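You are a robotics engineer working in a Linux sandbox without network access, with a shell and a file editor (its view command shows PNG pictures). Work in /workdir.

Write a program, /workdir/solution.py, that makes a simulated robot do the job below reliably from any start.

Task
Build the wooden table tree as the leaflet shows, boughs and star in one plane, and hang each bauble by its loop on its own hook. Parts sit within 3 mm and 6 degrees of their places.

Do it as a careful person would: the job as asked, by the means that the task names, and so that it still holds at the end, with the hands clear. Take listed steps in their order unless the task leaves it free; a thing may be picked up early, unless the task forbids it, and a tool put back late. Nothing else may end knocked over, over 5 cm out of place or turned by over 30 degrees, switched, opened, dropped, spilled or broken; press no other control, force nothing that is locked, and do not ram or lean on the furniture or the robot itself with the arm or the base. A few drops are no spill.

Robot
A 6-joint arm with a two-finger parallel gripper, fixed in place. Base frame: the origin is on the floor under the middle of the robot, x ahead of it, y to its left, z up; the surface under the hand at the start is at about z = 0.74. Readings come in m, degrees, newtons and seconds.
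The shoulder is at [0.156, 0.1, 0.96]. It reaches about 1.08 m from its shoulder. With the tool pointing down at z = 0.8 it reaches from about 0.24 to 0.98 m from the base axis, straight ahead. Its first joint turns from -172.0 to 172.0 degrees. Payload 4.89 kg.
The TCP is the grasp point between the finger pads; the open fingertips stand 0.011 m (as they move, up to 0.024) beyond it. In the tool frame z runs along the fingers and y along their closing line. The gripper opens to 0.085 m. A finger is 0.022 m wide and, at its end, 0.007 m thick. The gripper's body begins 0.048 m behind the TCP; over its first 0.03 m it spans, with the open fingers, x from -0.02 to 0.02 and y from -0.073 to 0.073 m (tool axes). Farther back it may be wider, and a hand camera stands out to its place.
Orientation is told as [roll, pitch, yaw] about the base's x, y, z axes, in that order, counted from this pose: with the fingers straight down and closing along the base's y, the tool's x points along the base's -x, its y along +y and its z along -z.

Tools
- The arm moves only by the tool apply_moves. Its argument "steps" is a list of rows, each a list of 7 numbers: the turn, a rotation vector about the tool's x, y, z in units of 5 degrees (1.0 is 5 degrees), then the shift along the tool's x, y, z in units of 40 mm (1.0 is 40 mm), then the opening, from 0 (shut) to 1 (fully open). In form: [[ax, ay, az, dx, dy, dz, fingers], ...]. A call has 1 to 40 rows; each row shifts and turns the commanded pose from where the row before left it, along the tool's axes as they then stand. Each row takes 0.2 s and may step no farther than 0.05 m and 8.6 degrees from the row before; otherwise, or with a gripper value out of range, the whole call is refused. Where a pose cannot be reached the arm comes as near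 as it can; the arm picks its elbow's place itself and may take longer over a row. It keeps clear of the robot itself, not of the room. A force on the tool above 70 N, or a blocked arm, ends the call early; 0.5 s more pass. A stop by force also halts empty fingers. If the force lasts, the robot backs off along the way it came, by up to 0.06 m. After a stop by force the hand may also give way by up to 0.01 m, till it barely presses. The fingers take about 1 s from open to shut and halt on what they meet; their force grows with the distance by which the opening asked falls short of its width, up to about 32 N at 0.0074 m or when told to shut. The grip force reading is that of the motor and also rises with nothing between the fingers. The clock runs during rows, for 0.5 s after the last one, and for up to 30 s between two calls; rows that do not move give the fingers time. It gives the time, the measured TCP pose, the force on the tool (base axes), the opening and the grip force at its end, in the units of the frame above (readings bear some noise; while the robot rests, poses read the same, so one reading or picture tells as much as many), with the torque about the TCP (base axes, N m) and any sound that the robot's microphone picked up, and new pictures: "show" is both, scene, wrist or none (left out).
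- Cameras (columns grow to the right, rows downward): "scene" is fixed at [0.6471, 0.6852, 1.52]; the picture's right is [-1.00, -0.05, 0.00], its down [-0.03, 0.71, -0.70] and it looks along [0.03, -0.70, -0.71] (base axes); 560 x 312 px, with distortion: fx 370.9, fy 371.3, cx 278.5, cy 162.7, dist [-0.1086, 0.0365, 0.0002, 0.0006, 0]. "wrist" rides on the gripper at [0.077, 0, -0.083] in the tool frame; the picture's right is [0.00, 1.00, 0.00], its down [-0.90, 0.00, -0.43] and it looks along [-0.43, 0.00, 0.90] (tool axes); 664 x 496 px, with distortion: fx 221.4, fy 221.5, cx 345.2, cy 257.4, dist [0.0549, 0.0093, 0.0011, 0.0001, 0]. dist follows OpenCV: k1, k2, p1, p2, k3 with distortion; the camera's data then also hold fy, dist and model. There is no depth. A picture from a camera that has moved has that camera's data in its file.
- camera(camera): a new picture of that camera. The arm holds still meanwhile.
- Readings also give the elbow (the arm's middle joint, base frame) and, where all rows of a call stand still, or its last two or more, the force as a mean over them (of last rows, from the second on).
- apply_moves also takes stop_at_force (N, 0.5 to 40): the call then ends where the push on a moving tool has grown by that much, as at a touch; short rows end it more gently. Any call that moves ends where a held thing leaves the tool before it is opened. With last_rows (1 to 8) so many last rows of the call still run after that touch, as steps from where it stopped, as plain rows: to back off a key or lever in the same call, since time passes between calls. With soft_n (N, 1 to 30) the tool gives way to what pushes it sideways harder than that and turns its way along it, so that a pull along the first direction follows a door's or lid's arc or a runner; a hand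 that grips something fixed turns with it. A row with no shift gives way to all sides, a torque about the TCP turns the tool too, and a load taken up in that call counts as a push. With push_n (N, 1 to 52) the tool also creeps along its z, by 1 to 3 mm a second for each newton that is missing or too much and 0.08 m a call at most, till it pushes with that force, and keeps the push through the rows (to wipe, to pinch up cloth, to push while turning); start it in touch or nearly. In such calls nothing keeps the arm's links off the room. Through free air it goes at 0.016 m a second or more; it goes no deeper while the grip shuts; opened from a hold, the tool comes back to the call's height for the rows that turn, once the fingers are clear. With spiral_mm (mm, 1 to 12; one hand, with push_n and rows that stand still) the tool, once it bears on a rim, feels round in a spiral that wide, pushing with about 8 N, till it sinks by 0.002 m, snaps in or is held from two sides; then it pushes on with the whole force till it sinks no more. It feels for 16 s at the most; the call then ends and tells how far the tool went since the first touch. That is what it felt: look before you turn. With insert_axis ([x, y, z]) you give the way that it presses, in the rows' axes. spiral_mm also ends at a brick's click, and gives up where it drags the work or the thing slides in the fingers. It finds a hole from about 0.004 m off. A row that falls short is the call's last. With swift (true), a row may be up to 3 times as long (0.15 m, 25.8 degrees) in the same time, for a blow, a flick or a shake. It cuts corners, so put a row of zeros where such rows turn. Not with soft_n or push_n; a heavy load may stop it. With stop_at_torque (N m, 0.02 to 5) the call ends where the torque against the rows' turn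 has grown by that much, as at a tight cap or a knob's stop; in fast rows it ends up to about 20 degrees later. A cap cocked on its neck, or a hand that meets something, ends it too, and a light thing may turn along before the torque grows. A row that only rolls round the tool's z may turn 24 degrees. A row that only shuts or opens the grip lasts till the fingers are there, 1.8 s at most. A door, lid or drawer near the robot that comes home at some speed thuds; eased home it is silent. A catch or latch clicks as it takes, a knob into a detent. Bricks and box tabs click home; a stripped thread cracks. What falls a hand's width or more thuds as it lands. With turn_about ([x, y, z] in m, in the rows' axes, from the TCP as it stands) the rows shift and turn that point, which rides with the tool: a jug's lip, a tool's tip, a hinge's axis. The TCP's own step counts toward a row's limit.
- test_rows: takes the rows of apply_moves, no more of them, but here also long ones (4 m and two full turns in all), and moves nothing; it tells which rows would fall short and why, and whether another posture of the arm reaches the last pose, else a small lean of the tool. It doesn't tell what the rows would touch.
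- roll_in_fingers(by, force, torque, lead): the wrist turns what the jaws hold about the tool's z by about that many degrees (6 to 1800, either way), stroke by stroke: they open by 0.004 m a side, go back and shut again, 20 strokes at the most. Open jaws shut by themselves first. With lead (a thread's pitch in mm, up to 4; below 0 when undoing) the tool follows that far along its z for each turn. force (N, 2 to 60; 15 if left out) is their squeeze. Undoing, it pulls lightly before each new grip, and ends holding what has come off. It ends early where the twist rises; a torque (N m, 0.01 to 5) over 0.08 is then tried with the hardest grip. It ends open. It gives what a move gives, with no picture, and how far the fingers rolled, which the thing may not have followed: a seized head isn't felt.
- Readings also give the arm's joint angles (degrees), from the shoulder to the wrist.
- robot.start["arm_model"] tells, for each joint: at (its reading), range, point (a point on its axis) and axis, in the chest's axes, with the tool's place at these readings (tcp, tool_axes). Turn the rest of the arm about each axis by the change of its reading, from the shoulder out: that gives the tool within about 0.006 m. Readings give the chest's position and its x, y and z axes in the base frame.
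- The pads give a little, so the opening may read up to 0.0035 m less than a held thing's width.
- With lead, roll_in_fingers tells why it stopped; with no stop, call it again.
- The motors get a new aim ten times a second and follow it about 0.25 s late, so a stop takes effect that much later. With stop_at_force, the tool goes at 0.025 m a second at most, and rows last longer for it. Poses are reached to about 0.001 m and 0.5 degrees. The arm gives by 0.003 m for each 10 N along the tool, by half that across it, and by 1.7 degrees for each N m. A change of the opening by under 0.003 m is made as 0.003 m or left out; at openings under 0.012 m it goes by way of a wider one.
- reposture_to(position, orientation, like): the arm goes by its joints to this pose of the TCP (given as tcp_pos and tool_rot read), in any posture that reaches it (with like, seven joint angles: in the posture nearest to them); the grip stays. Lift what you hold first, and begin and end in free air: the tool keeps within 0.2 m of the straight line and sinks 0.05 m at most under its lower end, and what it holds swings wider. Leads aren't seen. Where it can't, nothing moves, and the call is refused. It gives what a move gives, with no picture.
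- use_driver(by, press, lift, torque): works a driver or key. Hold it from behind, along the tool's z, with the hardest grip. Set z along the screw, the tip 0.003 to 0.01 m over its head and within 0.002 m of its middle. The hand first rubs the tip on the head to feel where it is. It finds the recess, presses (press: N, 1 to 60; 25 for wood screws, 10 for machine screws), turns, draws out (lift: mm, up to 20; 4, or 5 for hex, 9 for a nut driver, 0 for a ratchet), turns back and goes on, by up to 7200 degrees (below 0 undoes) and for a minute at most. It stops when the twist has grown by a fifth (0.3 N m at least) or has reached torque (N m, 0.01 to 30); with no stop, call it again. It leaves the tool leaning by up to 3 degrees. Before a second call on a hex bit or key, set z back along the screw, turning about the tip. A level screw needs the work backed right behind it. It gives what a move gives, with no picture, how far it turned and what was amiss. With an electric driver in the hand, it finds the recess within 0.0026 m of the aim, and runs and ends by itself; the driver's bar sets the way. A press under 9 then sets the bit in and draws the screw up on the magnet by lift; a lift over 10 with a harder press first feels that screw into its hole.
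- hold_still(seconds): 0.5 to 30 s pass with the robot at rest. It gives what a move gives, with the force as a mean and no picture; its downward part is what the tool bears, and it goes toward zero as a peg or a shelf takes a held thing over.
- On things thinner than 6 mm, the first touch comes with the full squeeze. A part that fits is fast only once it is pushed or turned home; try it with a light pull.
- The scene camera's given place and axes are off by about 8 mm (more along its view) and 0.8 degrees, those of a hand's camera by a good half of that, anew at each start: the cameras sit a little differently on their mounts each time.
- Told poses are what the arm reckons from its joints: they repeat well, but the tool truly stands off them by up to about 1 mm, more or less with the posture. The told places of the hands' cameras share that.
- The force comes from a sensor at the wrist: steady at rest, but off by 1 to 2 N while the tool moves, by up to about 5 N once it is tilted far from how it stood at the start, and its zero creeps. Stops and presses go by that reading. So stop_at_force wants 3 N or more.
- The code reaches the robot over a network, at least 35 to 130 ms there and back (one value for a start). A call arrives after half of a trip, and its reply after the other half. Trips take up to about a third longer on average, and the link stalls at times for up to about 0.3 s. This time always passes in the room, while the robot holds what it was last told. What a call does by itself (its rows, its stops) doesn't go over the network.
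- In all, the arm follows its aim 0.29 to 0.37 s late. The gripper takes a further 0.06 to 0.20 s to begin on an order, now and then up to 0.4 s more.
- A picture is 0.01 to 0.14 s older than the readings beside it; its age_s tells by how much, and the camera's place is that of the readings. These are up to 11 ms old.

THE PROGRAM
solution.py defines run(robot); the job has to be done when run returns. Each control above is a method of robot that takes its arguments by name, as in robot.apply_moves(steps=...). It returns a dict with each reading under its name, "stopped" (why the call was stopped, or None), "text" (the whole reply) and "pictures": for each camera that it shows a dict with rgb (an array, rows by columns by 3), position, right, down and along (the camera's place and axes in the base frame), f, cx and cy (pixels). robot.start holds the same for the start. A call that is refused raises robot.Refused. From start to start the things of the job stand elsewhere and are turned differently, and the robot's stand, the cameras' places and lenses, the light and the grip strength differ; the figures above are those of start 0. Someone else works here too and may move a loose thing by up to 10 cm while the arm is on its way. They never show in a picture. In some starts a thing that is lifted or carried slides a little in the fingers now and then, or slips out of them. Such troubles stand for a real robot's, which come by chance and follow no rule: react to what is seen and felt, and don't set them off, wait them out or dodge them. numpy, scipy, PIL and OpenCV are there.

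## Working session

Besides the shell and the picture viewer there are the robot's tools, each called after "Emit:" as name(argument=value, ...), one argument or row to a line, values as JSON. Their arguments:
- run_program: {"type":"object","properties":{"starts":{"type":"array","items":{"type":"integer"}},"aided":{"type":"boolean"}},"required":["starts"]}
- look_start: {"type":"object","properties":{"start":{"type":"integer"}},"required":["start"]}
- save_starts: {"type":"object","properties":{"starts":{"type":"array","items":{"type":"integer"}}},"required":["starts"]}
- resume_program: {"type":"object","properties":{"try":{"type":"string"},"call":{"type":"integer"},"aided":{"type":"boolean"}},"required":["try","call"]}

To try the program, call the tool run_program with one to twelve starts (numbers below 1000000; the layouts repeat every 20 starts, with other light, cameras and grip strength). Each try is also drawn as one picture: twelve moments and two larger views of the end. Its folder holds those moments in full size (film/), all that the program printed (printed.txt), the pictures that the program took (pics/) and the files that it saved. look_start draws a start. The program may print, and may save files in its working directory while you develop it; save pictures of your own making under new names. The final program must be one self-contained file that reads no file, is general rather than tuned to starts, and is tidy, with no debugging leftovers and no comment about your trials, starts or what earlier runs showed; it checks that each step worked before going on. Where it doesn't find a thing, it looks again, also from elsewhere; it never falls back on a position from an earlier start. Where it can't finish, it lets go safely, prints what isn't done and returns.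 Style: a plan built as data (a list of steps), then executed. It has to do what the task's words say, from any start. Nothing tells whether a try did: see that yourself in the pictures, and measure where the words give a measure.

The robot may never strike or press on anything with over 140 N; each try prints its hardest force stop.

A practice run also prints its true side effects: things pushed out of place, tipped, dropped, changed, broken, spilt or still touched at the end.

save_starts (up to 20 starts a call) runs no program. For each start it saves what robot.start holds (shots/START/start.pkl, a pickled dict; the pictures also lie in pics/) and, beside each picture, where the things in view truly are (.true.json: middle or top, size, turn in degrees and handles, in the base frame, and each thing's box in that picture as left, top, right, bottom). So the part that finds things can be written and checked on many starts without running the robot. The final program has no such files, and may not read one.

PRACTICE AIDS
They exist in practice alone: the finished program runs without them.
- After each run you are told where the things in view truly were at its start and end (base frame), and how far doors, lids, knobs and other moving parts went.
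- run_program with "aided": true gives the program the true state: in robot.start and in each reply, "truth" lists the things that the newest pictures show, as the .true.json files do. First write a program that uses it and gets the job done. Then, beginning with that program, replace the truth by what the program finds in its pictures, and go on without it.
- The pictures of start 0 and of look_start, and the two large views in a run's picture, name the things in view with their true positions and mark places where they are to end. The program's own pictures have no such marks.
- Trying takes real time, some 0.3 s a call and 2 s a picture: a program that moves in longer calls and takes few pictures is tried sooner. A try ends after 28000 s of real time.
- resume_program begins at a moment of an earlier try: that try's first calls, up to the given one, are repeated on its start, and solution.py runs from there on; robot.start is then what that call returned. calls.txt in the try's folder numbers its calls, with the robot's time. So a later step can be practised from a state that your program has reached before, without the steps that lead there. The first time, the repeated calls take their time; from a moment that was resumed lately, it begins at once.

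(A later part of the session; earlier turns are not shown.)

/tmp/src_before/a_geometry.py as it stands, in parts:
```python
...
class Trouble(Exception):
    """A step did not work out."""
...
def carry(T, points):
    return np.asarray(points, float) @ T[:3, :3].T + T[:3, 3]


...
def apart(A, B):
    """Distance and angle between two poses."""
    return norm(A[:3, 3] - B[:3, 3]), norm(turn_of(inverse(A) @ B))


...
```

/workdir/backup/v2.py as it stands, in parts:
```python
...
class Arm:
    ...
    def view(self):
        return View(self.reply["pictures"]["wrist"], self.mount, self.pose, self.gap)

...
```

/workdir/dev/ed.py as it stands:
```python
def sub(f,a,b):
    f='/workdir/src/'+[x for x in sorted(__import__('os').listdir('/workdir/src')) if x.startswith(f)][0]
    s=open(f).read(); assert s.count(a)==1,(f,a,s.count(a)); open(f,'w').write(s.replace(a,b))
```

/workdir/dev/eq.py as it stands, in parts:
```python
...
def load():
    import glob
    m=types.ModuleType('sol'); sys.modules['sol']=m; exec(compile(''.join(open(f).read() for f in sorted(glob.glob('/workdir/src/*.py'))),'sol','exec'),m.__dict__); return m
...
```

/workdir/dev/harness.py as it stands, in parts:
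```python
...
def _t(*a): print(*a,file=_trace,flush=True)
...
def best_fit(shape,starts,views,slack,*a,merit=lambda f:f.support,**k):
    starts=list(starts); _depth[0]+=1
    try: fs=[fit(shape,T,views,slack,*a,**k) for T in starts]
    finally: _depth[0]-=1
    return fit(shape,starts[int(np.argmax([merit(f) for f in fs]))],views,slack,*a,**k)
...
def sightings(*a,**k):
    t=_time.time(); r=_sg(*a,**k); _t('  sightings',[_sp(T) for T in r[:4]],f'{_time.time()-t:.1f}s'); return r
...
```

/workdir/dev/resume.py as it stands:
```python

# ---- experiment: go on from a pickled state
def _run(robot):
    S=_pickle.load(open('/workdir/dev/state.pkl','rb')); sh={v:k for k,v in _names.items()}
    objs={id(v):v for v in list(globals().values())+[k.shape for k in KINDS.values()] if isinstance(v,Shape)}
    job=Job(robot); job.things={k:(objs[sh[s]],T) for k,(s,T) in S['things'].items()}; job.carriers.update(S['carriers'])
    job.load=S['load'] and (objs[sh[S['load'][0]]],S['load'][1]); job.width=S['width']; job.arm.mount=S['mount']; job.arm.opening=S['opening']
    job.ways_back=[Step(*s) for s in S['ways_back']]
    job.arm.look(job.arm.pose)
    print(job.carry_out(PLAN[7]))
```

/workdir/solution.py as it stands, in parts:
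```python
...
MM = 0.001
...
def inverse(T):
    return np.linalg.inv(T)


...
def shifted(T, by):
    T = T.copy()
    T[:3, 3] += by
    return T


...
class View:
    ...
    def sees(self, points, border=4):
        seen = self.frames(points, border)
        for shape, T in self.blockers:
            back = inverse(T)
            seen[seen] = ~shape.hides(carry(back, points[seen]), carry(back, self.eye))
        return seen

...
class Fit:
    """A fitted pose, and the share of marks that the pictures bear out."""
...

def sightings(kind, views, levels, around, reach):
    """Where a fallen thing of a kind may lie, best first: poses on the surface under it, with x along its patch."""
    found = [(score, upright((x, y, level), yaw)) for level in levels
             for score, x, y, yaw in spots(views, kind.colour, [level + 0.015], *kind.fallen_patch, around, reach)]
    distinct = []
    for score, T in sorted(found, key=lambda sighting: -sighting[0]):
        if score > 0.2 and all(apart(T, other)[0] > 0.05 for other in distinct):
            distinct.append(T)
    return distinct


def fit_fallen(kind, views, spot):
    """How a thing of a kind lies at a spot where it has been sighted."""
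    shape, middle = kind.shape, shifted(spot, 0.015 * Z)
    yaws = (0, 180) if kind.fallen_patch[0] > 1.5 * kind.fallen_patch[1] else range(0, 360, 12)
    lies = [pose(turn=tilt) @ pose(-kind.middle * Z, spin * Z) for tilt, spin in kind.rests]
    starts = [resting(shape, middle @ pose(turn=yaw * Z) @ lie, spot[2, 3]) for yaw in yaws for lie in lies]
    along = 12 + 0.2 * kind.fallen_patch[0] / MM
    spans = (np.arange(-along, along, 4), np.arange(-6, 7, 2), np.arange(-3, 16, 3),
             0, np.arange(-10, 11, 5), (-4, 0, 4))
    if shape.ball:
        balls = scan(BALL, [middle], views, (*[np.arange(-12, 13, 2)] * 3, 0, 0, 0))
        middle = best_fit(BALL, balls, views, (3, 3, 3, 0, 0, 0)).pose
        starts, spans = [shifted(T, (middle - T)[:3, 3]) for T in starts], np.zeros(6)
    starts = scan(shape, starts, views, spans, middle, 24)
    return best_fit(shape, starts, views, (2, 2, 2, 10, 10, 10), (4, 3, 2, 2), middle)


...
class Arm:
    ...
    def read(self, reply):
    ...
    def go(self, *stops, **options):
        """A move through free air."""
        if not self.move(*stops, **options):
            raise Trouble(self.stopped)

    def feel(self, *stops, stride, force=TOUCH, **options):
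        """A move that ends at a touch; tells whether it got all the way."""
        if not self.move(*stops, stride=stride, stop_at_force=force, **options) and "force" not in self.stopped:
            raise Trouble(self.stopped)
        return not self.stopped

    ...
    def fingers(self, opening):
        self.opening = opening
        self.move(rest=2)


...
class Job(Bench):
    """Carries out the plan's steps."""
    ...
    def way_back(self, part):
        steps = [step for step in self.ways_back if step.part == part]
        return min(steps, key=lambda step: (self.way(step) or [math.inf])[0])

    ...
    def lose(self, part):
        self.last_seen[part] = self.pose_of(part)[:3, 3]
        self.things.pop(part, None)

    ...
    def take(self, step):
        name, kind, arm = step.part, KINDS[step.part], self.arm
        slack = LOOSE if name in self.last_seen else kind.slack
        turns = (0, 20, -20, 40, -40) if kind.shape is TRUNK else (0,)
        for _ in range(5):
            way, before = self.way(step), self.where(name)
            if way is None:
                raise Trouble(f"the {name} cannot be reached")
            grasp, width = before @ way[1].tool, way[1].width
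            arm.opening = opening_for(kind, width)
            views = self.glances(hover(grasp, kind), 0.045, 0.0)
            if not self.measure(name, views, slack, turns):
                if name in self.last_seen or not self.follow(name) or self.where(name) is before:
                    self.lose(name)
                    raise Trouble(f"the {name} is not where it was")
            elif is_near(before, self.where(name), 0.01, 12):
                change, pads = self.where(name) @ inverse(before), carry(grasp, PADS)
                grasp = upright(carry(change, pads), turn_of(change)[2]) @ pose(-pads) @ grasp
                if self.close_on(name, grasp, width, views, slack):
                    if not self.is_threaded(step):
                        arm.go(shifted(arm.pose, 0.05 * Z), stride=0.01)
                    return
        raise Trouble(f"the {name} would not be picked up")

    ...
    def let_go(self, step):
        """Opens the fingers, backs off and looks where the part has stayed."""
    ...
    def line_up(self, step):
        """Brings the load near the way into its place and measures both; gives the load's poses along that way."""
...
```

```bash
cd /workdir && sed -n 110,201p src/b_shapes.py; sed -n 1,110p src/e_room.py; cat dev/inject.py
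```

```text
STAR_SPAN, STAR_ARMS = 56.6 * MM, 52.4 * MM  # across the tips of its arms, and how high they are
HOOK = ((0, 7.0), (12.5, 4.0), (23.5, 10.0))  # root, dip and tip in mm: out from the bough's end, and up
BOARD_HEIGHT, BALL_RADIUS, BALL_SUNK = 26 * MM, 14 * MM, 4 * MM
LOOP_HEIGHT, LOOP_RADIUS = 24.8 * MM, 7.5 * MM
PACKING = [(colour, x * MM, y * MM) for colour, y in (("red", -85), ("silver", -29), ("blue", 27)) for x in (-30, 30)]
PACKING += [("gold", 0.0, 92 * MM)]  # what stands where on the board


def circle(radius, count, first=0.0, last=360.0):
    angles = np.radians(np.linspace(first, last, count, endpoint=False))
    return radius * np.c_[np.cos(angles), np.sin(angles)]


def foot_shape(with_rim):
    shape = Shape().square(20.5, 36.3, spacing=1.5).solid([(x, y, z) for x, y in circle(82, 24) for z in (0, 35.4)])
    for turn in (0, 45, 90, 135):
        shape.block((-85, 85), (-35, 35), (0, 36), (0, 0, turn))
    if with_rim:
        rim = circle(83.4, 90)
        shape.marks(np.c_[rim, np.full(90, 35.5)], np.c_[-rim[:, 1], rim[:, 0], np.zeros(90)])
    return shape


def trunk_shape():
    shape = Shape()
    for width, low, high in TRUNK_STEPS:
        shape.box(width - BEVEL, width - BEVEL, low, high, spacing=2.5)
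    return shape.square(20 - BEVEL, 0)


def bough_shape(half, hole):
    right = [(half, 0), (half, 11), (0.6 * half, 15.3), (16, 34)]
    outline = right + [(-x, z) for x, z in right[::-1]]
    shape = Shape().slab(outline, [(0, 1, 2, 5, 6, 7), (2, 3, 4, 5)], 24 - BEVEL, (0, 1, 3, 4, 6, 7))
    for side in (-1, 1):
        shape.line(*[(side * (half + out), 0, up) for out, up in HOOK], radius=1.2)
    for reach, top in ((half, 15), (0.6 * half, 24), (0.3 * half + 8, 34)):
        shape.block((-reach, reach), (-12, 12), (0, top))
    return shape.block((-half - 25, half + 25), (-1.5, 1.5), (3, 11)).square(hole, 34, spacing=1.5)


def star_shape():
    left = [(-7.5, 53.6), (-28.3, 52.4), (-12.4, 39.3), (-17.4, 19.5), (-8, 25.3), (-8, 0)]
    outline = [(0, 72.7)] + left + [(-x, z) for x, z in left[::-1]]
    pieces = [(12, 0, 1), (1, 2, 3), (10, 11, 12), (3, 4, 5), (8, 9, 10), (5, 6, 7, 8), (1, 3, 5, 8, 10, 12)]
    shape = Shape().slab(outline, pieces, 14, (0, 1, 2, 4, 6, 7, 9, 11, 12))
    return shape.block((-8, 8), (-7, 7), (0, 73)).block((-29, 29), (-7, 7), (19, 54))


def bauble_shape(with_outline):
    """The loop stands in the plane of y and z."""
    loop = circle(LOOP_RADIUS / MM, 30, -55, 245)
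    ball = [(x * math.cos(t), y * math.cos(t), 13.8 * math.sin(t))
            for x, y in circle(13.8, 10) for t in np.radians([-80, -50, -17, 17, 50, 80])]
    flat = np.zeros(len(loop))
    shape = Shape(BALL_RADIUS * with_outline).solid(ball)
    shape.block((-13, 13), (-13, 13), (-13, 13)).block((-2, 2), (-8, 8), (13, 33))
    return shape.marks(np.c_[flat, loop] + (0, 0, LOOP_HEIGHT / MM), np.c_[flat, -loop[:, 1], loop[:, 0]], radius=0.7)


def finger_reach(gap):
    """How far the fingertips stand beyond the TCP at an opening."""
    return (math.sqrt(57.0 ** 2 - (gap / MM / 2 - 5) ** 2) - 32) * MM


@functools.cache
def hand_shape(gap):
    """The gripper with its camera in the tool frame, a little stouter than it is."""
    shape, pad, tip = Shape(), gap / MM / 2, finger_reach(gap) / MM
    for side in (-1, 1):
        shape.solid([(x, side * y, z) for x in (-12, 12) for y, z in
                     ((pad - 0.5, tip + 1), (pad + 9, tip + 1), (pad + 14, tip - 38), (pad - 0.5, tip - 38))])
        shape.solid([(x, side * y, z) for x in (-20, 20) for y, z in
                     ((pad - 0.5, tip - 38), (pad + 34, tip - 44), (75, -80), (5, -80))])
        for half, thick, span in ((11, 9, (tip - 19, tip)), (11, 15, (tip - 40, tip - 19)), (20, 34, (-80, tip - 40))):
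            shape.block((-half, half), (side * pad, side * (pad + thick)), span)
    shape.solid(list(itertools.product((-21, 21), (-40, 40), (-80, -56))))
    shape.solid(list(itertools.product((-38, 38), (-45, 45), (-150, -72))))
    shape.block((-21, 21), (-60, 60), (-95, -48)).block((-42, 42), (-45, 45), (-310, -73))
    return shape.block((-62, 0), (-21, 21), (-129, -73)).block((0, 103), (-22, 22), (-120, -73))


FOOT, FOOT_HOLE = foot_shape(True), foot_shape(False)
BAUBLE, LOOP, BALL = bauble_shape(True), bauble_shape(False), Shape(BALL_RADIUS)
TRUNK, STAR = trunk_shape(), star_shape()
HOLDER = Shape().box(80, 80, 0, 30, spacing=4)
BOARD = Shape().box(116, 250, 0, 26, spacing=6)
TABLETOP = Shape().block((-2000, 2000), (-2000, 2000), (-100, 0))
LEAFLET_LEAN = 30  # it leans back along its y from its front edge, with the wall behind it
LEAFLET = (Shape().block((-225, 225), (-8, 40), (0, 316), (-LEAFLET_LEAN, 0, 0))
           .block((-225, 225), (0, 200), (0, 20)).block((-1000, 1000), (215, 400), (0, 1500))
           .solid([(x, y, z) for x in (-225, 225) for y, z in ((-5, 0), (155, 280), (200, 0))]))


# ---------------------------------------------------------------- where the arm can go

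SHOULDER = np.array([0.06, 0.0, 0.96])  # on the first joint's axis
UPPER_ARM, FOREARM, SIDE_STEP, WRIST_LINK, HAND_LENGTH = 0.425, 0.392, 0.134, 0.1, 0.242
JOINT_LOW = np.array([-106.5, -90, 11, -63, 22, -171])  # the first keeps the forearm off the stand's mast
JOINT_HIGH = np.array([168, 110, 155, 245, 145, 171])
JOINT_SPARE = np.array([0.5, 2, 3, 3, 3, 8])  # what a plan leaves for corrections
MAST = (20, -13)  # with the first joint above and the second below these, the elbow meets the mast
WRIST_NEAREST = 0.26  # to the first joint's axis
LINK_SIZES = np.array([(62, 62, 260), (52, 60, 52), (52, 52, 70)]) * MM
CLUTTER = 0.11  # how high the things stand that the job has no use for
ROOMY = 0.03  # gaps wider than this are not worked out
FINE = 0.004  # poses this far apart along a way cannot have a hook between them


def bearing(place):
    return azimuth(place - SHOULDER)


def posture(poses):
    """For each tool pose: the joint angles, and the poses of the forearm and the two wrist housings."""
    x, y, z, place = np.moveaxis(poses[:, :3], 2, 0)
    wrist = place - HAND_LENGTH * z - SHOULDER
    swing = np.arctan2(wrist[:, 1], wrist[:, 0]) - np.arcsin(np.minimum(SIDE_STEP / norm(wrist[:, :2]), 1))
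    out = np.c_[np.cos(swing), np.sin(swing), 0 * swing]
    side = np.cross(Z, out)
    link = unit(np.cross(z, side))
    end = wrist - WRIST_LINK * link - SIDE_STEP * side
    bend = np.arccos(np.clip((norm(end) ** 2 - UPPER_ARM ** 2 - FOREARM ** 2) / (2 * UPPER_ARM * FOREARM), -1, 1))
    lift = (np.arctan2(np.sum(end * out, 1), end[:, 2])
            - np.arctan2(FOREARM * np.sin(bend), UPPER_ARM + FOREARM * np.cos(bend)))
    elbow = UPPER_ARM * (np.sin(lift)[:, None] * out + np.cos(lift)[:, None] * Z)
    joints = np.c_[swing, lift, bend, lift + bend - np.arctan2(-link[:, 2], np.sum(link * out, 1)),
                   np.arccos(np.sum(z * side, 1)), np.arctan2(np.sum(y * link, 1), -np.sum(x * link, 1))]
    links = np.tile(np.eye(4), (len(poses), 3, 1, 1))
    for i, (middle, along) in enumerate((((elbow + end) / 2, unit(end - elbow)),
                                         (end + 0.09 * side, link), (end + SIDE_STEP * side, link))):
        links[:, i, :3] = np.stack([np.cross(side, along), side, along, SHOULDER + middle], 2)
    return np.degrees(joints), links


def separation(A, a, B, b):
    """A lower bound for the gaps between pairs of boxes with these poses and half sizes."""
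    u, v = A[:, :3, :3], B[:, :3, :3]
    rows_u, rows_v = u.swapaxes(1, 2), v.swapaxes(1, 2)
    crossed = np.cross(rows_u[:, :, None], rows_v[:, None]).reshape(-1, 9, 3)
    axes = np.concatenate([rows_u, rows_v, unit(crossed)], 1)
    between_middles = np.abs(axes @ (A - B)[:, :3, 3:])
    return (between_middles - np.abs(axes @ u) @ a[..., None] - np.abs(axes @ v) @ b[..., None]).max((1, 2))


class Room:
    """Tells how near the arm, the hand and its load come to a list of (shape, pose) pairs."""

    def __init__(self, things, spare=0.0):
        self.low, self.high = JOINT_LOW + spare * JOINT_SPARE, JOINT_HIGH - spare * JOINT_SPARE
        self.boxes = np.array([T @ box for shape, T in things for box, _ in shape.bulk])
        self.sizes = np.array([size for shape, _ in things for _, size in shape.bulk])

    def gaps(self, poses, gap, load=None):
        """The narrowest gap at each tool pose; below zero where the arm cannot take it."""
        return self.all_gaps(poses, gap, load).min(1)

    def leeway(self, poses):
        """What the joints have to spare at each tool pose, counting a degree as a gap of 0.01."""
        joints, _ = posture(poses)
        off_mast = np.maximum(MAST[0] - joints[:, 0], joints[:, 1] - MAST[1])
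        angles = np.c_[joints - self.low, self.high - joints, off_mast]
        wrists = norm((poses[:, :3, 3] - HAND_LENGTH * poses[:, :3, 2] - SHOULDER)[:, :2])
        return np.minimum(angles.min(1) * 0.01, wrists - WRIST_NEAREST)

    def all_gaps(self, poses, gap, load):
        """A row for each tool pose: the gap to each box of the things, and last the joints' leeway."""
        poses = np.array(poses)
        _, links = posture(poses)
        bulk = hand_shape(round(gap, 3)).bulk + ([(load[1] @ box, size) for box, size in load[0].bulk] if load else [])
        boxes = np.concatenate([links, poses[:, None] @ np.array([box for box, _ in bulk])], 1)
        sizes = np.r_[LINK_SIZES, [size for _, size in bulk]]
        offsets = np.einsum("pmoi,oij->pmoj", boxes[:, :, None, :3, 3] - self.boxes[:, :3, 3], self.boxes[:, :3, :3])
        rough = norm(np.maximum(np.abs(offsets) - self.sizes, 0)) - norm(sizes)[:, None]
        p, m, o = np.nonzero(rough < ROOMY)
        gaps = np.full((len(poses), len(self.boxes)), ROOMY)
        np.minimum.at(gaps, (p, o), separation(boxes[p, m], sizes[m], self.boxes[o], self.sizes[o]))
        return np.c_[gaps, self.leeway(poses)]


def line(A, B, stride=0.02, turn=6.0):
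    """Poses from A straight to B, turning the way round that the wrist allows."""
    joints, _ = posture(np.array([A, B]))
    swivel = np.diff(joints[:, 0] - joints[:, 5])[0]
    distance, angle = apart(A, B)
    swivel *= angle > 45 or abs(swivel) > 180
    rest = turn_of(upright((0, 0, 0), -swivel) @ B @ inverse(A))
    count = max(1, math.ceil(max(distance / stride, (abs(swivel) + norm(rest)) / turn)))
    shares = np.arange(1, count + 1)[:, None] / count
    poses = np.tile(A, (count, 1, 1))
    turns = Rotation.from_rotvec(shares * swivel * Z, degrees=True) * Rotation.from_rotvec(shares * rest, degrees=True)
    poses[:, :3, :3] = turns.as_matrix() @ A[:3, :3]
    poses[:, :3, 3] += shares * (B - A)[:3, 3]
    return poses


def path(*stops, stride=0.02):
    return np.concatenate([stops[:1]] + [line(A, B, stride) for A, B in zip(stops, stops[1:])])


def backed_off(tool):
    return tool @ pose((0, 0, -0.06))

# --- dev only: open the fingers on purpose to practise recoveries
_P={'trunk':.5,'star':.7,'bough':.25,'bauble':.15}
_inj={'armed':None,'done':set(),'rng':None}
_co=Job.close_on
def _coq(self,name,*a):
    r=_co(self,name,*a)
    if _inj['rng'] is None: _inj['rng']=np.random.default_rng(int(abs(SPY.start['tcp_pos'][0])*1e4)+int(SPY.start['pictures']['wrist']['rgb'].sum())%1000)
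    rng=_inj['rng']
    if r and name not in _inj['done']:
        _inj['done'].add(name)
        if rng.random()<next(p for k,p in _P.items() if k in name):
            _inj['armed']=(name,0,1.0) if rng.random()<.4 else (name,1,rng.uniform(.1,1))
    return r
Job.close_on=_coq
def _apply(self,**kw):
    call=_Spy.__getattr__(self,'apply_moves')
    if not _inj['armed']: return call(**kw)
    name,k,share=_inj['armed']
    if k: _inj['armed']=(name,k-1,share); return call(**kw)
    _inj['armed']=None
    rows=kw['steps'][:max(1,round(len(kw['steps'])*share))]
    r=call(steps=rows); _t(f"@@ DROP {name} share {share:.2f} at {r['tcp_pos']}"); print(f"(dropped {name} {'at the lift' if share==1 else 'on the way'})")
    w=(r['finger_gap']+.008)/.085
    call(steps=[[0]*6+[w]]*5); r=call(steps=[[0]*6+[0]]*3)
    key=name.split()[0]
    _t('@@ now',[(t['centre'],t['yaw'],t.get('tilt')) for t in call(steps=[[0]*7],show='both').get('truth',[]) if key in t['name'] and 'block' not in t['name'] and 'capless' not in t['name']])
    return dict(r,stopped='stopped in row 6: the held thing left the tool; the commanded pose is now the measured one' if r['finger_gap']<.002 else None)
_Spy.apply_moves=_apply
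```

```bash
cd /workdir && cat > /tmp/e3.py <<'EOF'
exec(open('dev/ed.py').read())
sub('d_', '''def sightings(kind, views, levels, around, reach):
    """Where a fallen thing of a kind may lie, best first: poses on the surface under it, with x along its patch."""
''', '''def sightings(kind, views, levels, around, reach):
    """Where a fallen thing of a kind may lie, best first: poses on the surface under it, with x along its patch."""
    twins = [T for view in views[:1] for shape, T in view.blockers if shape is kind.shape]
''')
sub('d_', '''        if score > 0.2 and all(apart(T, other)[0] > 0.05 for other in distinct):
''', '''        if (score > 0.2 and all(apart(T, other)[0] > 0.05 for other in distinct)
                and all(apart(T, twin)[0] > 0.025 for twin in twins)):
''')
sub('d_', '''    return best_fit(shape, starts, views, (2, 2, 2, 10, 10, 10), (4, 3, 2, 2), middle)
''', '''    found = best_fit(shape, starts, views, (2, 2, 2, 10, 10, 10), (4, 3, 2, 2), middle)
    return found if any(view.sees(carry(found.pose, [kind.middle * Z]))[0] for view in views) else Fit(found.pose)
''')
sub('i_', '''            if way is None:
                raise Trouble(f"the {name} cannot be reached")
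''', '''            if way is None:
                self.lose(name)
                raise Trouble(f"the {name} cannot be reached where it seems to be")
''')
EOF
python /tmp/e3.py; awk 'length>120' src/*.py; grep -n "def carry" -A4 src/a_geometry.py;  cat src/*.py dev/harness.py dev/resume.py > solution.py; python -c "import ast;ast.parse(open('solution.py').read())"
```

```text
54:def carry(T, points):
55-    return np.asarray(points, float) @ T[:3, :3].T + T[:3, 3]
56-
57-
58-def shifted(T, by):Traceback (most recent call last):
  File "/tmp/e3.py", line 2, in <module>
    sub('d_', '''def sightings(kind, views, levels, around, reach):
    ~~~^^^^^^^^^^^^^^^^^^^^^^^^^^^^^^^^^^^^^^^^^^^^^^^^^^^^^^^^^^^^
        """Where a fallen thing of a kind may lie, best first: poses on the surface under it, with x along its patch."""
        ^^^^^^^^^^^^^^^^^^^^^^^^^^^^^^^^^^^^^^^^^^^^^^^^^^^^^^^^^^^^^^^^^^^^^^^^^^^^^^^^^^^^^^^^^^^^^^^^^^^^^^^^^^^^^^^^
    ...<2 lines>...
        twins = [T for view in views[:1] for shape, T in view.blockers if shape is kind.shape]
        ^^^^^^^^^^^^^^^^^^^^^^^^^^^^^^^^^^^^^^^^^^^^^^^^^^^^^^^^^^^^^^^^^^^^^^^^^^^^^^^^^^^^^^
    ''')
    ^^^^
  File "<string>", line 3, in sub
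AssertionError: ('/workdir/src/d_calibration.py', 'def sightings(kind, views, levels, around, reach):\n    """Where a fallen thing of a kind may lie, best first: poses on the surface under it, with x along its patch."""\n', 0)
```

Emit:
resume_program(
  try="044_start253",
  call=176,
)

```text
start 253: the program ran to its end; ended at 554 s after 13 calls; force stops 0; side effects: none; picture: runs/047_start253/film.png
truly, at the start (base frame, m): round tree foot middle [0.273, -0.503, 0.758], turned -162.0 degrees; stepped tree trunk middle [0.474, -0.698, 0.878], turned -168.0 degrees; tree star middle [0.054, -0.553, 0.802], turned 180.0 degrees; long fir bough middle [0.577, -0.542, 0.757], turned 97.0 degrees; looped red bauble middle [0.084, -0.376, 0.785], turned 180.0 degrees; looped red bauble middle [0.024, -0.376, 0.785], turned 180.0 degrees; medium fir bough middle [0.506, -0.512, 0.757], turned -95.0 degrees; looped silver bauble middle [0.084, -0.432, 0.785], turned 180.0 degrees; looped silver bauble middle [0.024, -0.432, 0.785], turned 180.0 degrees; short fir bough middle [0.424, -0.469, 0.757], turned -102.0 degrees; looped blue bauble middle [0.084, -0.488, 0.785], turned 180.0 degrees; looped blue bauble middle [0.024, -0.488, 0.785], turned 180.0 degrees; dimpled bauble board middle [0.054, -0.461, 0.753], turned 180.0 degrees
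truly, at the end (base frame, m): round tree foot middle [0.273, -0.505, 0.758], turned -163.0 degrees; stepped tree trunk middle [0.273, -0.505, 0.879], turned -164.0 degrees; tree star middle [0.273, -0.505, 1.026], turned 16.0 degrees; long fir bough middle [0.273, -0.505, 0.845], turned -163.0 degrees; looped red bauble middle [0.154, -0.541, 0.81], turned 16.0 degrees; medium fir bough middle [0.273, -0.505, 0.909], turned 16.0 degrees; looped silver bauble middle [0.084, -0.431, 0.785], turned -179.0 degrees; looped silver bauble middle [0.024, -0.432, 0.785], turned 180.0 degrees; short fir bough middle [0.273, -0.505, 0.973], turned 16.0 degrees; looped blue bauble middle [0.084, -0.488, 0.785], turned 180.0 degrees; looped blue bauble middle [0.024, -0.488, 0.785], turned 180.0 degrees; dimpled bauble board middle [0.054, -0.461, 0.753], turned 180.0 degrees; tree leaflet middle [0.167, -0.782, 0.873], turned 177.0 degrees
Setback: the silver bauble 1 cannot be reached.
Setback: the silver bauble 1 cannot be reached.
Setback: the silver bauble 1 cannot be reached.
Setback: the silver bauble 1 cannot be reached.
Setback: the silver bauble 1 cannot be reached.
Setback: the silver bauble 1 cannot be reached.
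Setback: the silver bauble 1 cannot be reached.
False
```

```bash
cd /workdir && sed -i "s/sub('d_',/sub('d_f',/" /tmp/e3.py && python /tmp/e3.py && awk 'length>120' src/*.py && cat src/*.py dev/harness.py dev/resume.py > solution.py && python -c "import ast;ast.parse(open('solution.py').read())" && grep -n "def sightings" -A28 src/d_finding.py
```

```text
103:def sightings(kind, views, levels, around, reach):
104-    """Where a fallen thing of a kind may lie, best first: poses on the surface under it, with x along its patch."""
105-    twins = [T for view in views[:1] for shape, T in view.blockers if shape is kind.shape]
106-    found = [(score, upright((x, y, level), yaw)) for level in levels
107-             for score, x, y, yaw in spots(views, kind.colour, [level + 0.015], *kind.fallen_patch, around, reach)]
108-    distinct = []
109-    for score, T in sorted(found, key=lambda sighting: -sighting[0]):
110-        if (score > 0.2 and all(apart(T, other)[0] > 0.05 for other in distinct)
111-                and all(apart(T, twin)[0] > 0.025 for twin in twins)):
112-            distinct.append(T)
113-    return distinct
114-
115-
116-def fit_fallen(kind, views, spot):
117-    """How a thing of a kind lies at a spot where it has been sighted."""
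118-    shape, middle = kind.shape, shifted(spot, 0.015 * Z)
119-    yaws = (0, 180) if kind.fallen_patch[0] > 1.5 * kind.fallen_patch[1] else range(0, 360, 12)
120-    lies = [pose(turn=tilt) @ pose(-kind.middle * Z, spin * Z) for tilt, spin in kind.rests]
121-    starts = [resting(shape, middle @ pose(turn=yaw * Z) @ lie, spot[2, 3]) for yaw in yaws for lie in lies]
122-    along = 12 + 0.2 * kind.fallen_patch[0] / MM
123-    spans = (np.arange(-along, along, 4), np.arange(-6, 7, 2), np.arange(-3, 16, 3),
124-             0, np.arange(-10, 11, 5), (-4, 0, 4))
125-    if shape.ball:
126-        balls = scan(BALL, [middle], views, (*[np.arange(-12, 13, 2)] * 3, 0, 0, 0))
127-        middle = best_fit(BALL, balls, views, (3, 3, 3, 0, 0, 0)).pose
128-        starts, spans = [shifted(T, (middle - T)[:3, 3]) for T in starts], np.zeros(6)
129-    starts = scan(shape, starts, views, spans, middle, 24)
130-    found = best_fit(shape, starts, views, (2, 2, 2, 10, 10, 10), (4, 3, 2, 2), middle)
131-    return found if any(view.sees(carry(found.pose, [kind.middle * Z]))[0] for view in views) else Fit(found.pose)
```

Emit:
resume_program(
  try="044_start253",
  call=176,
)

```text
start 253: the program ran to its end; ended at 616 s after 27 calls; force stops 0; side effects: none; picture: runs/048_start253/film.png
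truly, at the start (base frame, m): round tree foot middle [0.273, -0.503, 0.758], turned -162.0 degrees; stepped tree trunk middle [0.474, -0.698, 0.878], turned -168.0 degrees; tree star middle [0.054, -0.553, 0.802], turned 180.0 degrees; long fir bough middle [0.577, -0.542, 0.757], turned 97.0 degrees; looped red bauble middle [0.084, -0.376, 0.785], turned 180.0 degrees; looped red bauble middle [0.024, -0.376, 0.785], turned 180.0 degrees; medium fir bough middle [0.506, -0.512, 0.757], turned -95.0 degrees; looped silver bauble middle [0.084, -0.432, 0.785], turned 180.0 degrees; looped silver bauble middle [0.024, -0.432, 0.785], turned 180.0 degrees; short fir bough middle [0.424, -0.469, 0.757], turned -102.0 degrees; looped blue bauble middle [0.084, -0.488, 0.785], turned 180.0 degrees; looped blue bauble middle [0.024, -0.488, 0.785], turned 180.0 degrees; dimpled bauble board middle [0.054, -0.461, 0.753], turned 180.0 degrees
truly, at the end (base frame, m): round tree foot middle [0.273, -0.505, 0.758], turned -163.0 degrees; stepped tree trunk middle [0.273, -0.505, 0.879], turned -164.0 degrees; tree star middle [0.273, -0.505, 1.026], turned 16.0 degrees; long fir bough middle [0.273, -0.505, 0.845], turned -163.0 degrees; looped red bauble middle [0.154, -0.541, 0.81], turned 16.0 degrees; looped red bauble middle [0.392, -0.47, 0.81], turned -164.0 degrees; medium fir bough middle [0.273, -0.505, 0.909], turned 16.0 degrees; looped silver bauble middle [0.184, -0.53, 0.874], turned 14.0 degrees; looped silver bauble middle [0.024, -0.432, 0.785], turned 180.0 degrees; short fir bough middle [0.273, -0.505, 0.973], turned 16.0 degrees; looped blue bauble middle [0.084, -0.488, 0.785], turned 180.0 degrees; looped blue bauble middle [0.024, -0.488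, 0.785], turned 180.0 degrees; tree leaflet middle [0.167, -0.782, 0.873], turned 177.0 degrees; dimpled bauble board middle [0.054, -0.461, 0.753], turned 180.0 degrees; trunk holder block middle [0.474, -0.698, 0.755], turned -168.0 degrees
True
```

```bash
cd /workdir && cat > dev/inject4.py <<'EOF'

# ---- experiment: lay baubles back on purpose (also from too high), or drop them at the lift
import random as _rnd
_did=set(); _hang=Job.hang
def _hq(self,step):
    if step.part in _did: return _hang(self,step)
    _did.add(step.part); r=_rnd.random()
    if r<.55:
        back=self.way_back(step.part); lift=_rnd.choice((2,6,10,12))
        above,down=(stage@inverse(self.load[1]) for stage in self.line_up(back))
        self.arm.go(above,stride=.02); self.arm.feel(shifted(down,(lift-2)*MM*Z),stride=.003)
        self.let_go(back); _t(f'@@ laid {step.part} from {lift} mm'); raise Trouble(f'(laid {step.part} from {lift} mm)')
    if r<.75:
        self.arm.go(shifted(self.arm.pose,-_rnd.uniform(.015,.03)*Z)); self.arm.fingers(.036); self.arm.fingers(0.0); _t(f'@@ dropped {step.part}'); raise Trouble(f'(dropped {step.part})')
    return _hang(self,step)
Job.hang=_hq
EOF
cat src/*.py dev/harness.py dev/inject4.py > solution.py && python -c "import ast;ast.parse(open('solution.py').read())"
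```

```text
(no output)
```

Emit:
run_program(
  starts=[260,262,265,267,271,274],
  aided=true,
)

```text
start 260: the program ran to its end; ended at 1562 s after 396 calls; force stops 0; side effects: none; picture: runs/049_start260/film.png
truly, at the start (base frame, m): round tree foot middle [0.592, 0.003, 0.758], turned 9.0 degrees; stepped tree trunk middle [0.887, -0.088, 0.878], turned -131.0 degrees; tree star middle [0.521, -0.253, 0.802], turned -133.0 degrees; long fir bough middle [0.908, 0.205, 0.757], turned 148.0 degrees; looped red bauble middle [0.413, -0.109, 0.785], turned -133.0 degrees; looped red bauble middle [0.372, -0.153, 0.785], turned -133.0 degrees; medium fir bough middle [0.799, 0.151, 0.757], turned -26.0 degrees; looped silver bauble middle [0.454, -0.148, 0.785], turned -133.0 degrees; looped silver bauble middle [0.413, -0.192, 0.785], turned -133.0 degrees; short fir bough middle [0.716, 0.101, 0.757], turned -49.0 degrees; looped blue bauble middle [0.495, -0.187, 0.785], turned -133.0 degrees; looped blue bauble middle [0.453, -0.23, 0.785], turned -133.0 degrees; dimpled bauble board middle [0.454, -0.19, 0.753], turned -133.0 degrees; tree leaflet middle [0.724, -0.321, 0.873], turned -131.0 degrees
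truly, at the end (base frame, m): round tree foot middle [0.592, 0.003, 0.758], turned 9.0 degrees; stepped tree trunk middle [0.592, 0.003, 0.879], turned -81.0 degrees; tree star middle [0.592, 0.003, 1.026], turned 100.0 degrees; long fir bough middle [0.592, 0.003, 0.845], turned 99.0 degrees; looped red bauble middle [0.573, 0.126, 0.81], turned 98.0 degrees; looped red bauble middle [0.611, -0.12, 0.81], turned -84.0 degrees; medium fir bough middle [0.592, 0.003, 0.909], turned 99.0 degrees; looped silver bauble middle [0.606, -0.089, 0.874], turned -81.0 degrees; looped silver bauble middle [0.578, 0.094, 0.875], turned 96.0 degrees; short fir bough middle [0.592, 0.003, 0.973], turned 99.0 degrees; looped blue bauble middle [0.602, -0.057, 0.938], turned -82.0 degrees; looped blue bauble middle [0.583, 0.063, 0.938], turned -82.0 degrees; dimpled bauble board middle [0.456, -0.191, 0.753], turned -133.0 degrees
Setback: (laid red bauble 1 from 2 mm).
Setback: the red bauble 1 cannot be reached where it seems to be.
Setback: the red bauble 1 cannot be reached where it seems to be.
Setback: the red bauble 1 cannot be reached where it seems to be.
Setback: (laid red bauble 2 from 12 mm).
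Setback: (dropped silver bauble 1).
Setback: (laid silver bauble 2 from 6 mm).
Setback: (laid blue bauble 1 from 6 mm).
Setback: (laid blue bauble 2 from 10 mm).
The tree is built and its baubles hang.

start 262: the program ran to its end; ended at 2227 s after 517 calls; force stops 0; side effects: none; picture: runs/049_start262/film.png
truly, at the start (base frame, m): round tree foot middle [0.62, -0.054, 0.758], turned -74.0 degrees; stepped tree trunk middle [0.805, 0.011, 0.878], turned -133.0 degrees; tree star middle [0.564, -0.31, 0.802], turned -135.0 degrees; long fir bough middle [0.856, 0.173, 0.757], turned -51.0 degrees; looped red bauble middle [0.459, -0.164, 0.785], turned -135.0 degrees; looped red bauble middle [0.416, -0.207, 0.785], turned -135.0 degrees; medium fir bough middle [0.77, 0.167, 0.757], turned -45.0 degrees; looped silver bauble middle [0.498, -0.204, 0.785], turned -135.0 degrees; looped silver bauble middle [0.456, -0.246, 0.785], turned -135.0 degrees; short fir bough middle [0.662, 0.164, 0.757], turned -59.0 degrees; looped blue bauble middle [0.538, -0.243, 0.785], turned -135.0 degrees; looped blue bauble middle [0.496, -0.286, 0.785], turned -135.0 degrees; dimpled bauble board middle [0.498, -0.245, 0.753], turned -135.0 degrees; tree leaflet middle [0.796, -0.29, 0.873], turned -135.0 degrees; trunk holder block middle [0.805, 0.011, 0.755], turned -133.0 degrees
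truly, at the end (base frame, m): round tree foot middle [0.619, -0.055, 0.758], turned -76.0 degrees; stepped tree trunk middle [0.619, -0.055, 0.879], turned -165.0 degrees; tree star middle [0.619, -0.055, 1.026], turned 105.0 degrees; long fir bough middle [0.619, -0.055, 0.845], turned -75.0 degrees; looped red bauble middle [0.586, 0.065, 0.81], turned -74.0 degrees; looped red bauble middle [0.65, -0.175, 0.81], turned 103.0 degrees; medium fir bough middle [0.619, -0.055, 0.909], turned -75.0 degrees; looped silver bauble middle [0.505, -0.21, 0.785], turned -133.0 degrees; looped silver bauble middle [0.463, -0.253, 0.785], turned -133.0 degrees; short fir bough middle [0.619, -0.055, 0.973], turned -75.0 degrees; looped blue bauble middle [0.602, 0.003, 0.938], turned -74.0 degrees; looped blue bauble middle [0.634, -0.114, 0.938], turned 104.0 degrees; dimpled bauble board middle [0.506, -0.252, 0.753], turned -134.0 degrees; tree leaflet middle [0.796, -0.29, 0.873], turned -135.0 degrees; trunk holder block middle [0.805, 0.011, 0.755], turned -133.0 degrees
Setback: (dropped red bauble 1).
Setback: (dropped red bauble 2).
Setback: the red bauble 2 cannot be brought to its place.
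Setback: (laid silver bauble 1 from 2 mm).
Setback: the silver bauble 1 cannot be reached where it seems to be.
Setback: the silver bauble 1 cannot be reached where it seems to be.
Setback: the silver bauble 1 cannot be reached where it seems to be.
Setback: the silver bauble 1 cannot be reached where it seems to be.
Setback: the silver bauble 1 cannot be reached where it seems to be.
Setback: the silver bauble 1 cannot be reached where it seems to be.
Setback: the silver bauble 1 cannot be reached where it seems to be.
Setback: (laid silver bauble 2 from 2 mm).
Setback: the silver bauble 2 is not where it was.
Setback: the silver bauble 2 cannot be reached where it seems to be.
Setback: the silver bauble 2 cannot be reached where it seems to be.
Setback: the silver bauble 2 cannot be reached where it seems to be.
Setback: the silver bauble 2 cannot be reached where it seems to be.
Setback: the silver bauble 2 cannot be reached where it seems to be.
Setback: the silver bauble 2 cannot be reached where it seems to be.
Setback: (dropped blue bauble 1).
Setback: (dropped blue bauble 2).
Not done: silver bauble 1, silver bauble 2

start 265: the program ran to its end; ended at 696 s after 214 calls; force stops 0; side effects: none; picture: runs/049_start265/film.png
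truly, at the start (base frame, m): round tree foot middle [0.33, -0.472, 0.758], turned 138.0 degrees; stepped tree trunk middle [0.524, -0.571, 0.878], turned -151.0 degrees; tree star middle [0.132, -0.665, 0.802], turned -173.0 degrees; long fir bough middle [0.723, -0.547, 0.757], turned -113.0 degrees; looped red bauble middle [0.14, -0.486, 0.785], turned -173.0 degrees; looped red bauble middle [0.08, -0.493, 0.785], turned -173.0 degrees; medium fir bough middle [0.63, -0.469, 0.757], turned -90.0 degrees; looped silver bauble middle [0.147, -0.542, 0.785], turned -173.0 degrees; looped silver bauble middle [0.087, -0.549, 0.785], turned -173.0 degrees; short fir bough middle [0.533, -0.404, 0.757], turned 72.0 degrees; looped blue bauble middle [0.154, -0.597, 0.785], turned -173.0 degrees; looped blue bauble middle [0.094, -0.605, 0.785], turned -173.0 degrees
truly, at the end (base frame, m): round tree foot middle [0.33, -0.472, 0.758], turned 138.0 degrees; stepped tree trunk middle [0.33, -0.472, 0.879], turned -133.0 degrees; tree star middle [0.33, -0.472, 1.026], turned -43.0 degrees; long fir bough middle [0.33, -0.472, 0.845], turned -43.0 degrees; looped red bauble middle [0.239, -0.386, 0.81], turned -39.0 degrees; looped red bauble middle [0.08, -0.493, 0.785], turned -173.0 degrees; medium fir bough middle [0.33, -0.472, 0.909], turned -43.0 degrees; looped silver bauble middle [0.147, -0.542, 0.785], turned -173.0 degrees; short fir bough middle [0.33, -0.472, 0.973], turned 137.0 degrees; looped blue bauble middle [0.285, -0.431, 0.938], turned 137.0 degrees; looped blue bauble middle [0.374, -0.513, 0.938], turned 136.0 degrees; trunk holder block middle [0.524, -0.571, 0.755], turned -151.0 degrees
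Setback: the board would not stay in its place.
Setback: out of reach, approached as far as the arm can.
Setback: out of reach, approached as far as the arm can.
Setback: out of reach, approached as far as the arm can.
Setback: out of reach, approached as far as the arm can.
Setback: out of reach, approached as far as the arm can.
Setback: out of reach, approached as far as the arm can.
Setback: out of reach, approached as far as the arm can.
Setback: out of reach, approached as far as the arm can.
Setback: out of reach, approached as far as the arm can.
Setback: out of reach, approached as far as the arm can.
Setback: out of reach, approached as far as the arm can.
Setback: out of reach, approached as far as the arm can.
Setback: out of reach, approached as far as the arm can.
Setback: out of reach, approached as far as the arm can.
Setback: out of reach, approached as far as the arm can.
Setback: out of reach, approached as far as the arm can.
Setback: out of reach, approached as far as the arm can.
Setback: out of reach, approached as far as the arm can.
Setback: out of reach, approached as far as the arm can.
Setback: out of reach, approached as far as the arm can.
Setback: out of reach, approached as far as the arm can.
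Setback: out of reach, approached as far as the arm can.
Setback: out of reach, approached as far as the arm can.
Setback: out of reach, approached as far as the arm can.
Setback: (laid blue bauble 2 from 2 mm).
Setback: the blue bauble 2 cannot be reached where it seems to be.
Setback: the blue bauble 2 cannot be reached where it seems to be.
Not done: red bauble 2, silver bauble 1, silver bauble 2

start 267: the program ran to its end; ended at 931 s after 284 calls; force stops 0; side effects: none; picture: runs/049_start267/film.png
truly, at the start (base frame, m): round tree foot middle [0.554, -0.084, 0.758], turned -19.0 degrees; stepped tree trunk middle [0.833, -0.005, 0.878], turned -152.0 degrees; tree star middle [0.475, -0.347, 0.802], turned -131.0 degrees; long fir bough middle [0.832, 0.209, 0.757], turned 111.0 degrees; looped red bauble middle [0.361, -0.209, 0.785], turned -131.0 degrees; looped red bauble middle [0.321, -0.254, 0.785], turned -131.0 degrees; medium fir bough middle [0.713, 0.158, 0.757], turned -32.0 degrees; looped silver bauble middle [0.403, -0.246, 0.785], turned -131.0 degrees; looped silver bauble middle [0.364, -0.291, 0.785], turned -131.0 degrees; short fir bough middle [0.654, 0.04, 0.757], turned -36.0 degrees; looped blue bauble middle [0.445, -0.282, 0.785], turned -131.0 degrees; looped blue bauble middle [0.406, -0.328, 0.785], turned -131.0 degrees; trunk holder block middle [0.833, -0.005, 0.755], turned -152.0 degrees; tree leaflet middle [0.73, -0.344, 0.873], turned -137.0 degrees
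truly, at the end (base frame, m): round tree foot middle [0.554, -0.084, 0.758], turned -19.0 degrees; stepped tree trunk middle [0.554, -0.084, 0.879], turned -110.0 degrees; tree star middle [0.554, -0.084, 1.026], turned -110.0 degrees; long fir bough middle [0.554, -0.084, 0.845], turned -110.0 degrees; looped red bauble middle [0.513, -0.201, 0.81], turned -110.0 degrees; looped red bauble middle [0.596, 0.034, 0.81], turned 69.0 degrees; medium fir bough middle [0.554, -0.083, 0.909], turned 70.0 degrees; looped silver bauble middle [0.523, -0.171, 0.874], turned -110.0 degrees; looped silver bauble middle [0.585, 0.004, 0.874], turned -109.0 degrees; short fir bough middle [0.554, -0.084, 0.973], turned -109.0 degrees; looped blue bauble middle [0.575, -0.027, 0.938], turned 69.0 degrees; looped blue bauble middle [0.534, -0.141, 0.938], turned -108.0 degrees
Setback: stopped in row 6: the held thing left the tool; the commanded pose is now the measured one.
Setback: stopped in row 6: the held thing left the tool; the commanded pose is now the measured one.
Setback: (laid red bauble 2 from 2 mm).
Setback: (laid silver bauble 1 from 10 mm).
Setback: (laid blue bauble 1 from 6 mm).
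Setback: (laid blue bauble 2 from 2 mm).
The tree is built and its baubles hang.

start 271: the program ran to its end; ended at 927 s after 277 calls; force stops 0; side effects: none; picture: runs/049_start271/film.png
truly, at the start (base frame, m): round tree foot middle [0.653, -0.21, 0.758], turned 177.0 degrees; stepped tree trunk middle [0.888, -0.113, 0.878], turned -172.0 degrees; tree star middle [0.526, -0.384, 0.802], turned -137.0 degrees; long fir bough middle [0.942, 0.04, 0.757], turned -55.0 degrees; looped red bauble middle [0.427, -0.234, 0.785], turned -137.0 degrees; looped red bauble middle [0.384, -0.275, 0.785], turned -137.0 degrees; medium fir bough middle [0.761, 0.075, 0.757], turned -45.0 degrees; looped silver bauble middle [0.466, -0.275, 0.785], turned -137.0 degrees; looped silver bauble middle [0.422, -0.316, 0.785], turned -137.0 degrees; short fir bough middle [0.696, 0.013, 0.757], turned 168.0 degrees; looped blue bauble middle [0.504, -0.316, 0.785], turned -137.0 degrees; looped blue bauble middle [0.46, -0.357, 0.785], turned -137.0 degrees
truly, at the end (base frame, m): round tree foot middle [0.653, -0.21, 0.758], turned 177.0 degrees; stepped tree trunk middle [0.653, -0.21, 0.879], turned 177.0 degrees; tree star middle [0.654, -0.21, 1.026], turned 89.0 degrees; long fir bough middle [0.653, -0.21, 0.845], turned -93.0 degrees; looped red bauble middle [0.659, -0.085, 0.81], turned -93.0 degrees; looped red bauble middle [0.647, -0.335, 0.81], turned 84.0 degrees; medium fir bough middle [0.653, -0.21, 0.909], turned -92.0 degrees; looped silver bauble middle [0.657, -0.117, 0.874], turned 88.0 degrees; looped silver bauble middle [0.65, -0.303, 0.874], turned -92.0 degrees; short fir bough middle [0.654, -0.21,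 0.973], turned 88.0 degrees; looped blue bauble middle [0.656, -0.149, 0.938], turned 88.0 degrees; looped blue bauble middle [0.651, -0.27, 0.938], turned 84.0 degrees; dimpled bauble board middle [0.463, -0.317, 0.753], turned -137.0 degrees; tree leaflet middle [0.774, -0.431, 0.873], turned -136.0 degrees
Setback: (laid red bauble 1 from 6 mm).
Setback: (laid red bauble 2 from 12 mm).
Setback: (laid silver bauble 2 from 6 mm).
Setback: (laid blue bauble 1 from 2 mm).
Setback: (laid blue bauble 2 from 12 mm).
The tree is built and its baubles hang.

start 274: the program ran to its end; ended at 938 s after 293 calls; force stops 0; side effects: bt blue1 on the floor; picture: runs/049_start274/film.png
truly, at the start (base frame, m): round tree foot middle [0.586, -0.226, 0.758], turned -111.0 degrees; stepped tree trunk middle [0.835, -0.094, 0.878], turned -132.0 degrees; tree star middle [0.428, -0.386, 0.802], turned -134.0 degrees; long fir bough middle [0.841, 0.131, 0.757], turned -34.0 degrees; looped red bauble middle [0.322, -0.241, 0.785], turned -134.0 degrees; looped red bauble middle [0.28, -0.284, 0.785], turned -134.0 degrees; medium fir bough middle [0.717, 0.094, 0.757], turned 115.0 degrees; looped silver bauble middle [0.362, -0.28, 0.785], turned -134.0 degrees; looped silver bauble middle [0.32, -0.323, 0.785], turned -134.0 degrees; short fir bough middle [0.655, -0.083, 0.757], turned -43.0 degrees; looped blue bauble middle [0.402, -0.319, 0.785], turned -134.0 degrees; looped blue bauble middle [0.36, -0.362, 0.785], turned -134.0 degrees
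truly, at the end (base frame, m): round tree foot middle [0.586, -0.226, 0.758], turned -111.0 degrees; stepped tree trunk middle [0.586, -0.226, 0.879], turned -111.0 degrees; tree star middle [0.586, -0.226, 1.026], turned -112.0 degrees; long fir bough middle [0.586, -0.226, 0.845], turned -111.0 degrees; looped red bauble middle [0.631, -0.11, 0.81], turned 68.0 degrees; looped red bauble middle [0.541, -0.343, 0.81], turned 69.0 degrees; medium fir bough middle [0.586, -0.226, 0.909], turned 68.0 degrees; looped silver bauble middle [0.621, -0.14, 0.874], turned -114.0 degrees; looped silver bauble middle [0.551, -0.312, 0.874], turned 68.0 degrees; short fir bough middle [0.586, -0.226, 0.973], turned -112.0 degrees; looped blue bauble middle [0.608, -0.17, 0.939], turned -111.0 degrees; dimpled bauble board middle [0.362, -0.322, 0.753], turned -134.0 degrees; tree leaflet middle [0.761, -0.397, 0.873], turned -135.0 degrees
Setback: (laid red bauble 1 from 2 mm).
Setback: (dropped silver bauble 1).
Setback: (laid silver bauble 2 from 12 mm).
Setback: (dropped blue bauble 1).
Setback: (dropped blue bauble 2).
The blue bauble 2 is nowhere to be seen.
Not done: blue bauble 2
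```

```bash
cd /workdir; n=$(grep -n "would not stay" runs/049_start265/trace.txt | head -1 | cut -d: -f1); sed -n "$((n-48)),$((n+30))p" runs/049_start265/trace.txt | cut -c1-200
```

```text
sed: invalid option -- '4'
Usage: sed [OPTION]... {script-only-if-no-other-script} [input-file]...

  -n, --quiet, --silent
                 suppress automatic printing of pattern space
      --debug
                 annotate program execution
  -e script, --expression=script
                 add the script to the commands to be executed
  -f script-file, --file=script-file
                 add the contents of script-file to the commands to be executed
  --follow-symlinks
                 follow symlinks when processing in place
  -i[SUFFIX], --in-place[=SUFFIX]
                 edit files in place (makes backup if SUFFIX supplied)
  -l N, --line-length=N
                 specify the desired line-wrap length for the 'l' command
  --posix
                 disable all GNU extensions.
  -E, -r, --regexp-extended
                 use extended regular expressions in the script
                 (for portability use POSIX -E).
  -s, --separate
                 consider files as separate rather than as a single,
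                 continuous long stream.
      --sandbox
                 operate in sandbox mode (disable e/r/w commands).
  -u, --unbuffered
                 load minimal amounts of data from the input files and flush
                 the output buffers more often
  -z, --null-data
                 separate lines by NUL characters
      --help     display this help and exit
      --version  output version information and exit

If no -e, --expression, -f, or --file option is given, then the first
non-option argument is taken as the sed script to interpret.  All
remaining arguments are names of input files; if no input files are
specified, then the standard input is read.

GNU sed home page: <https://www.gnu.org/software/sed/>.
General help using GNU software: <https://www.gnu.org/gethelp/>.
```

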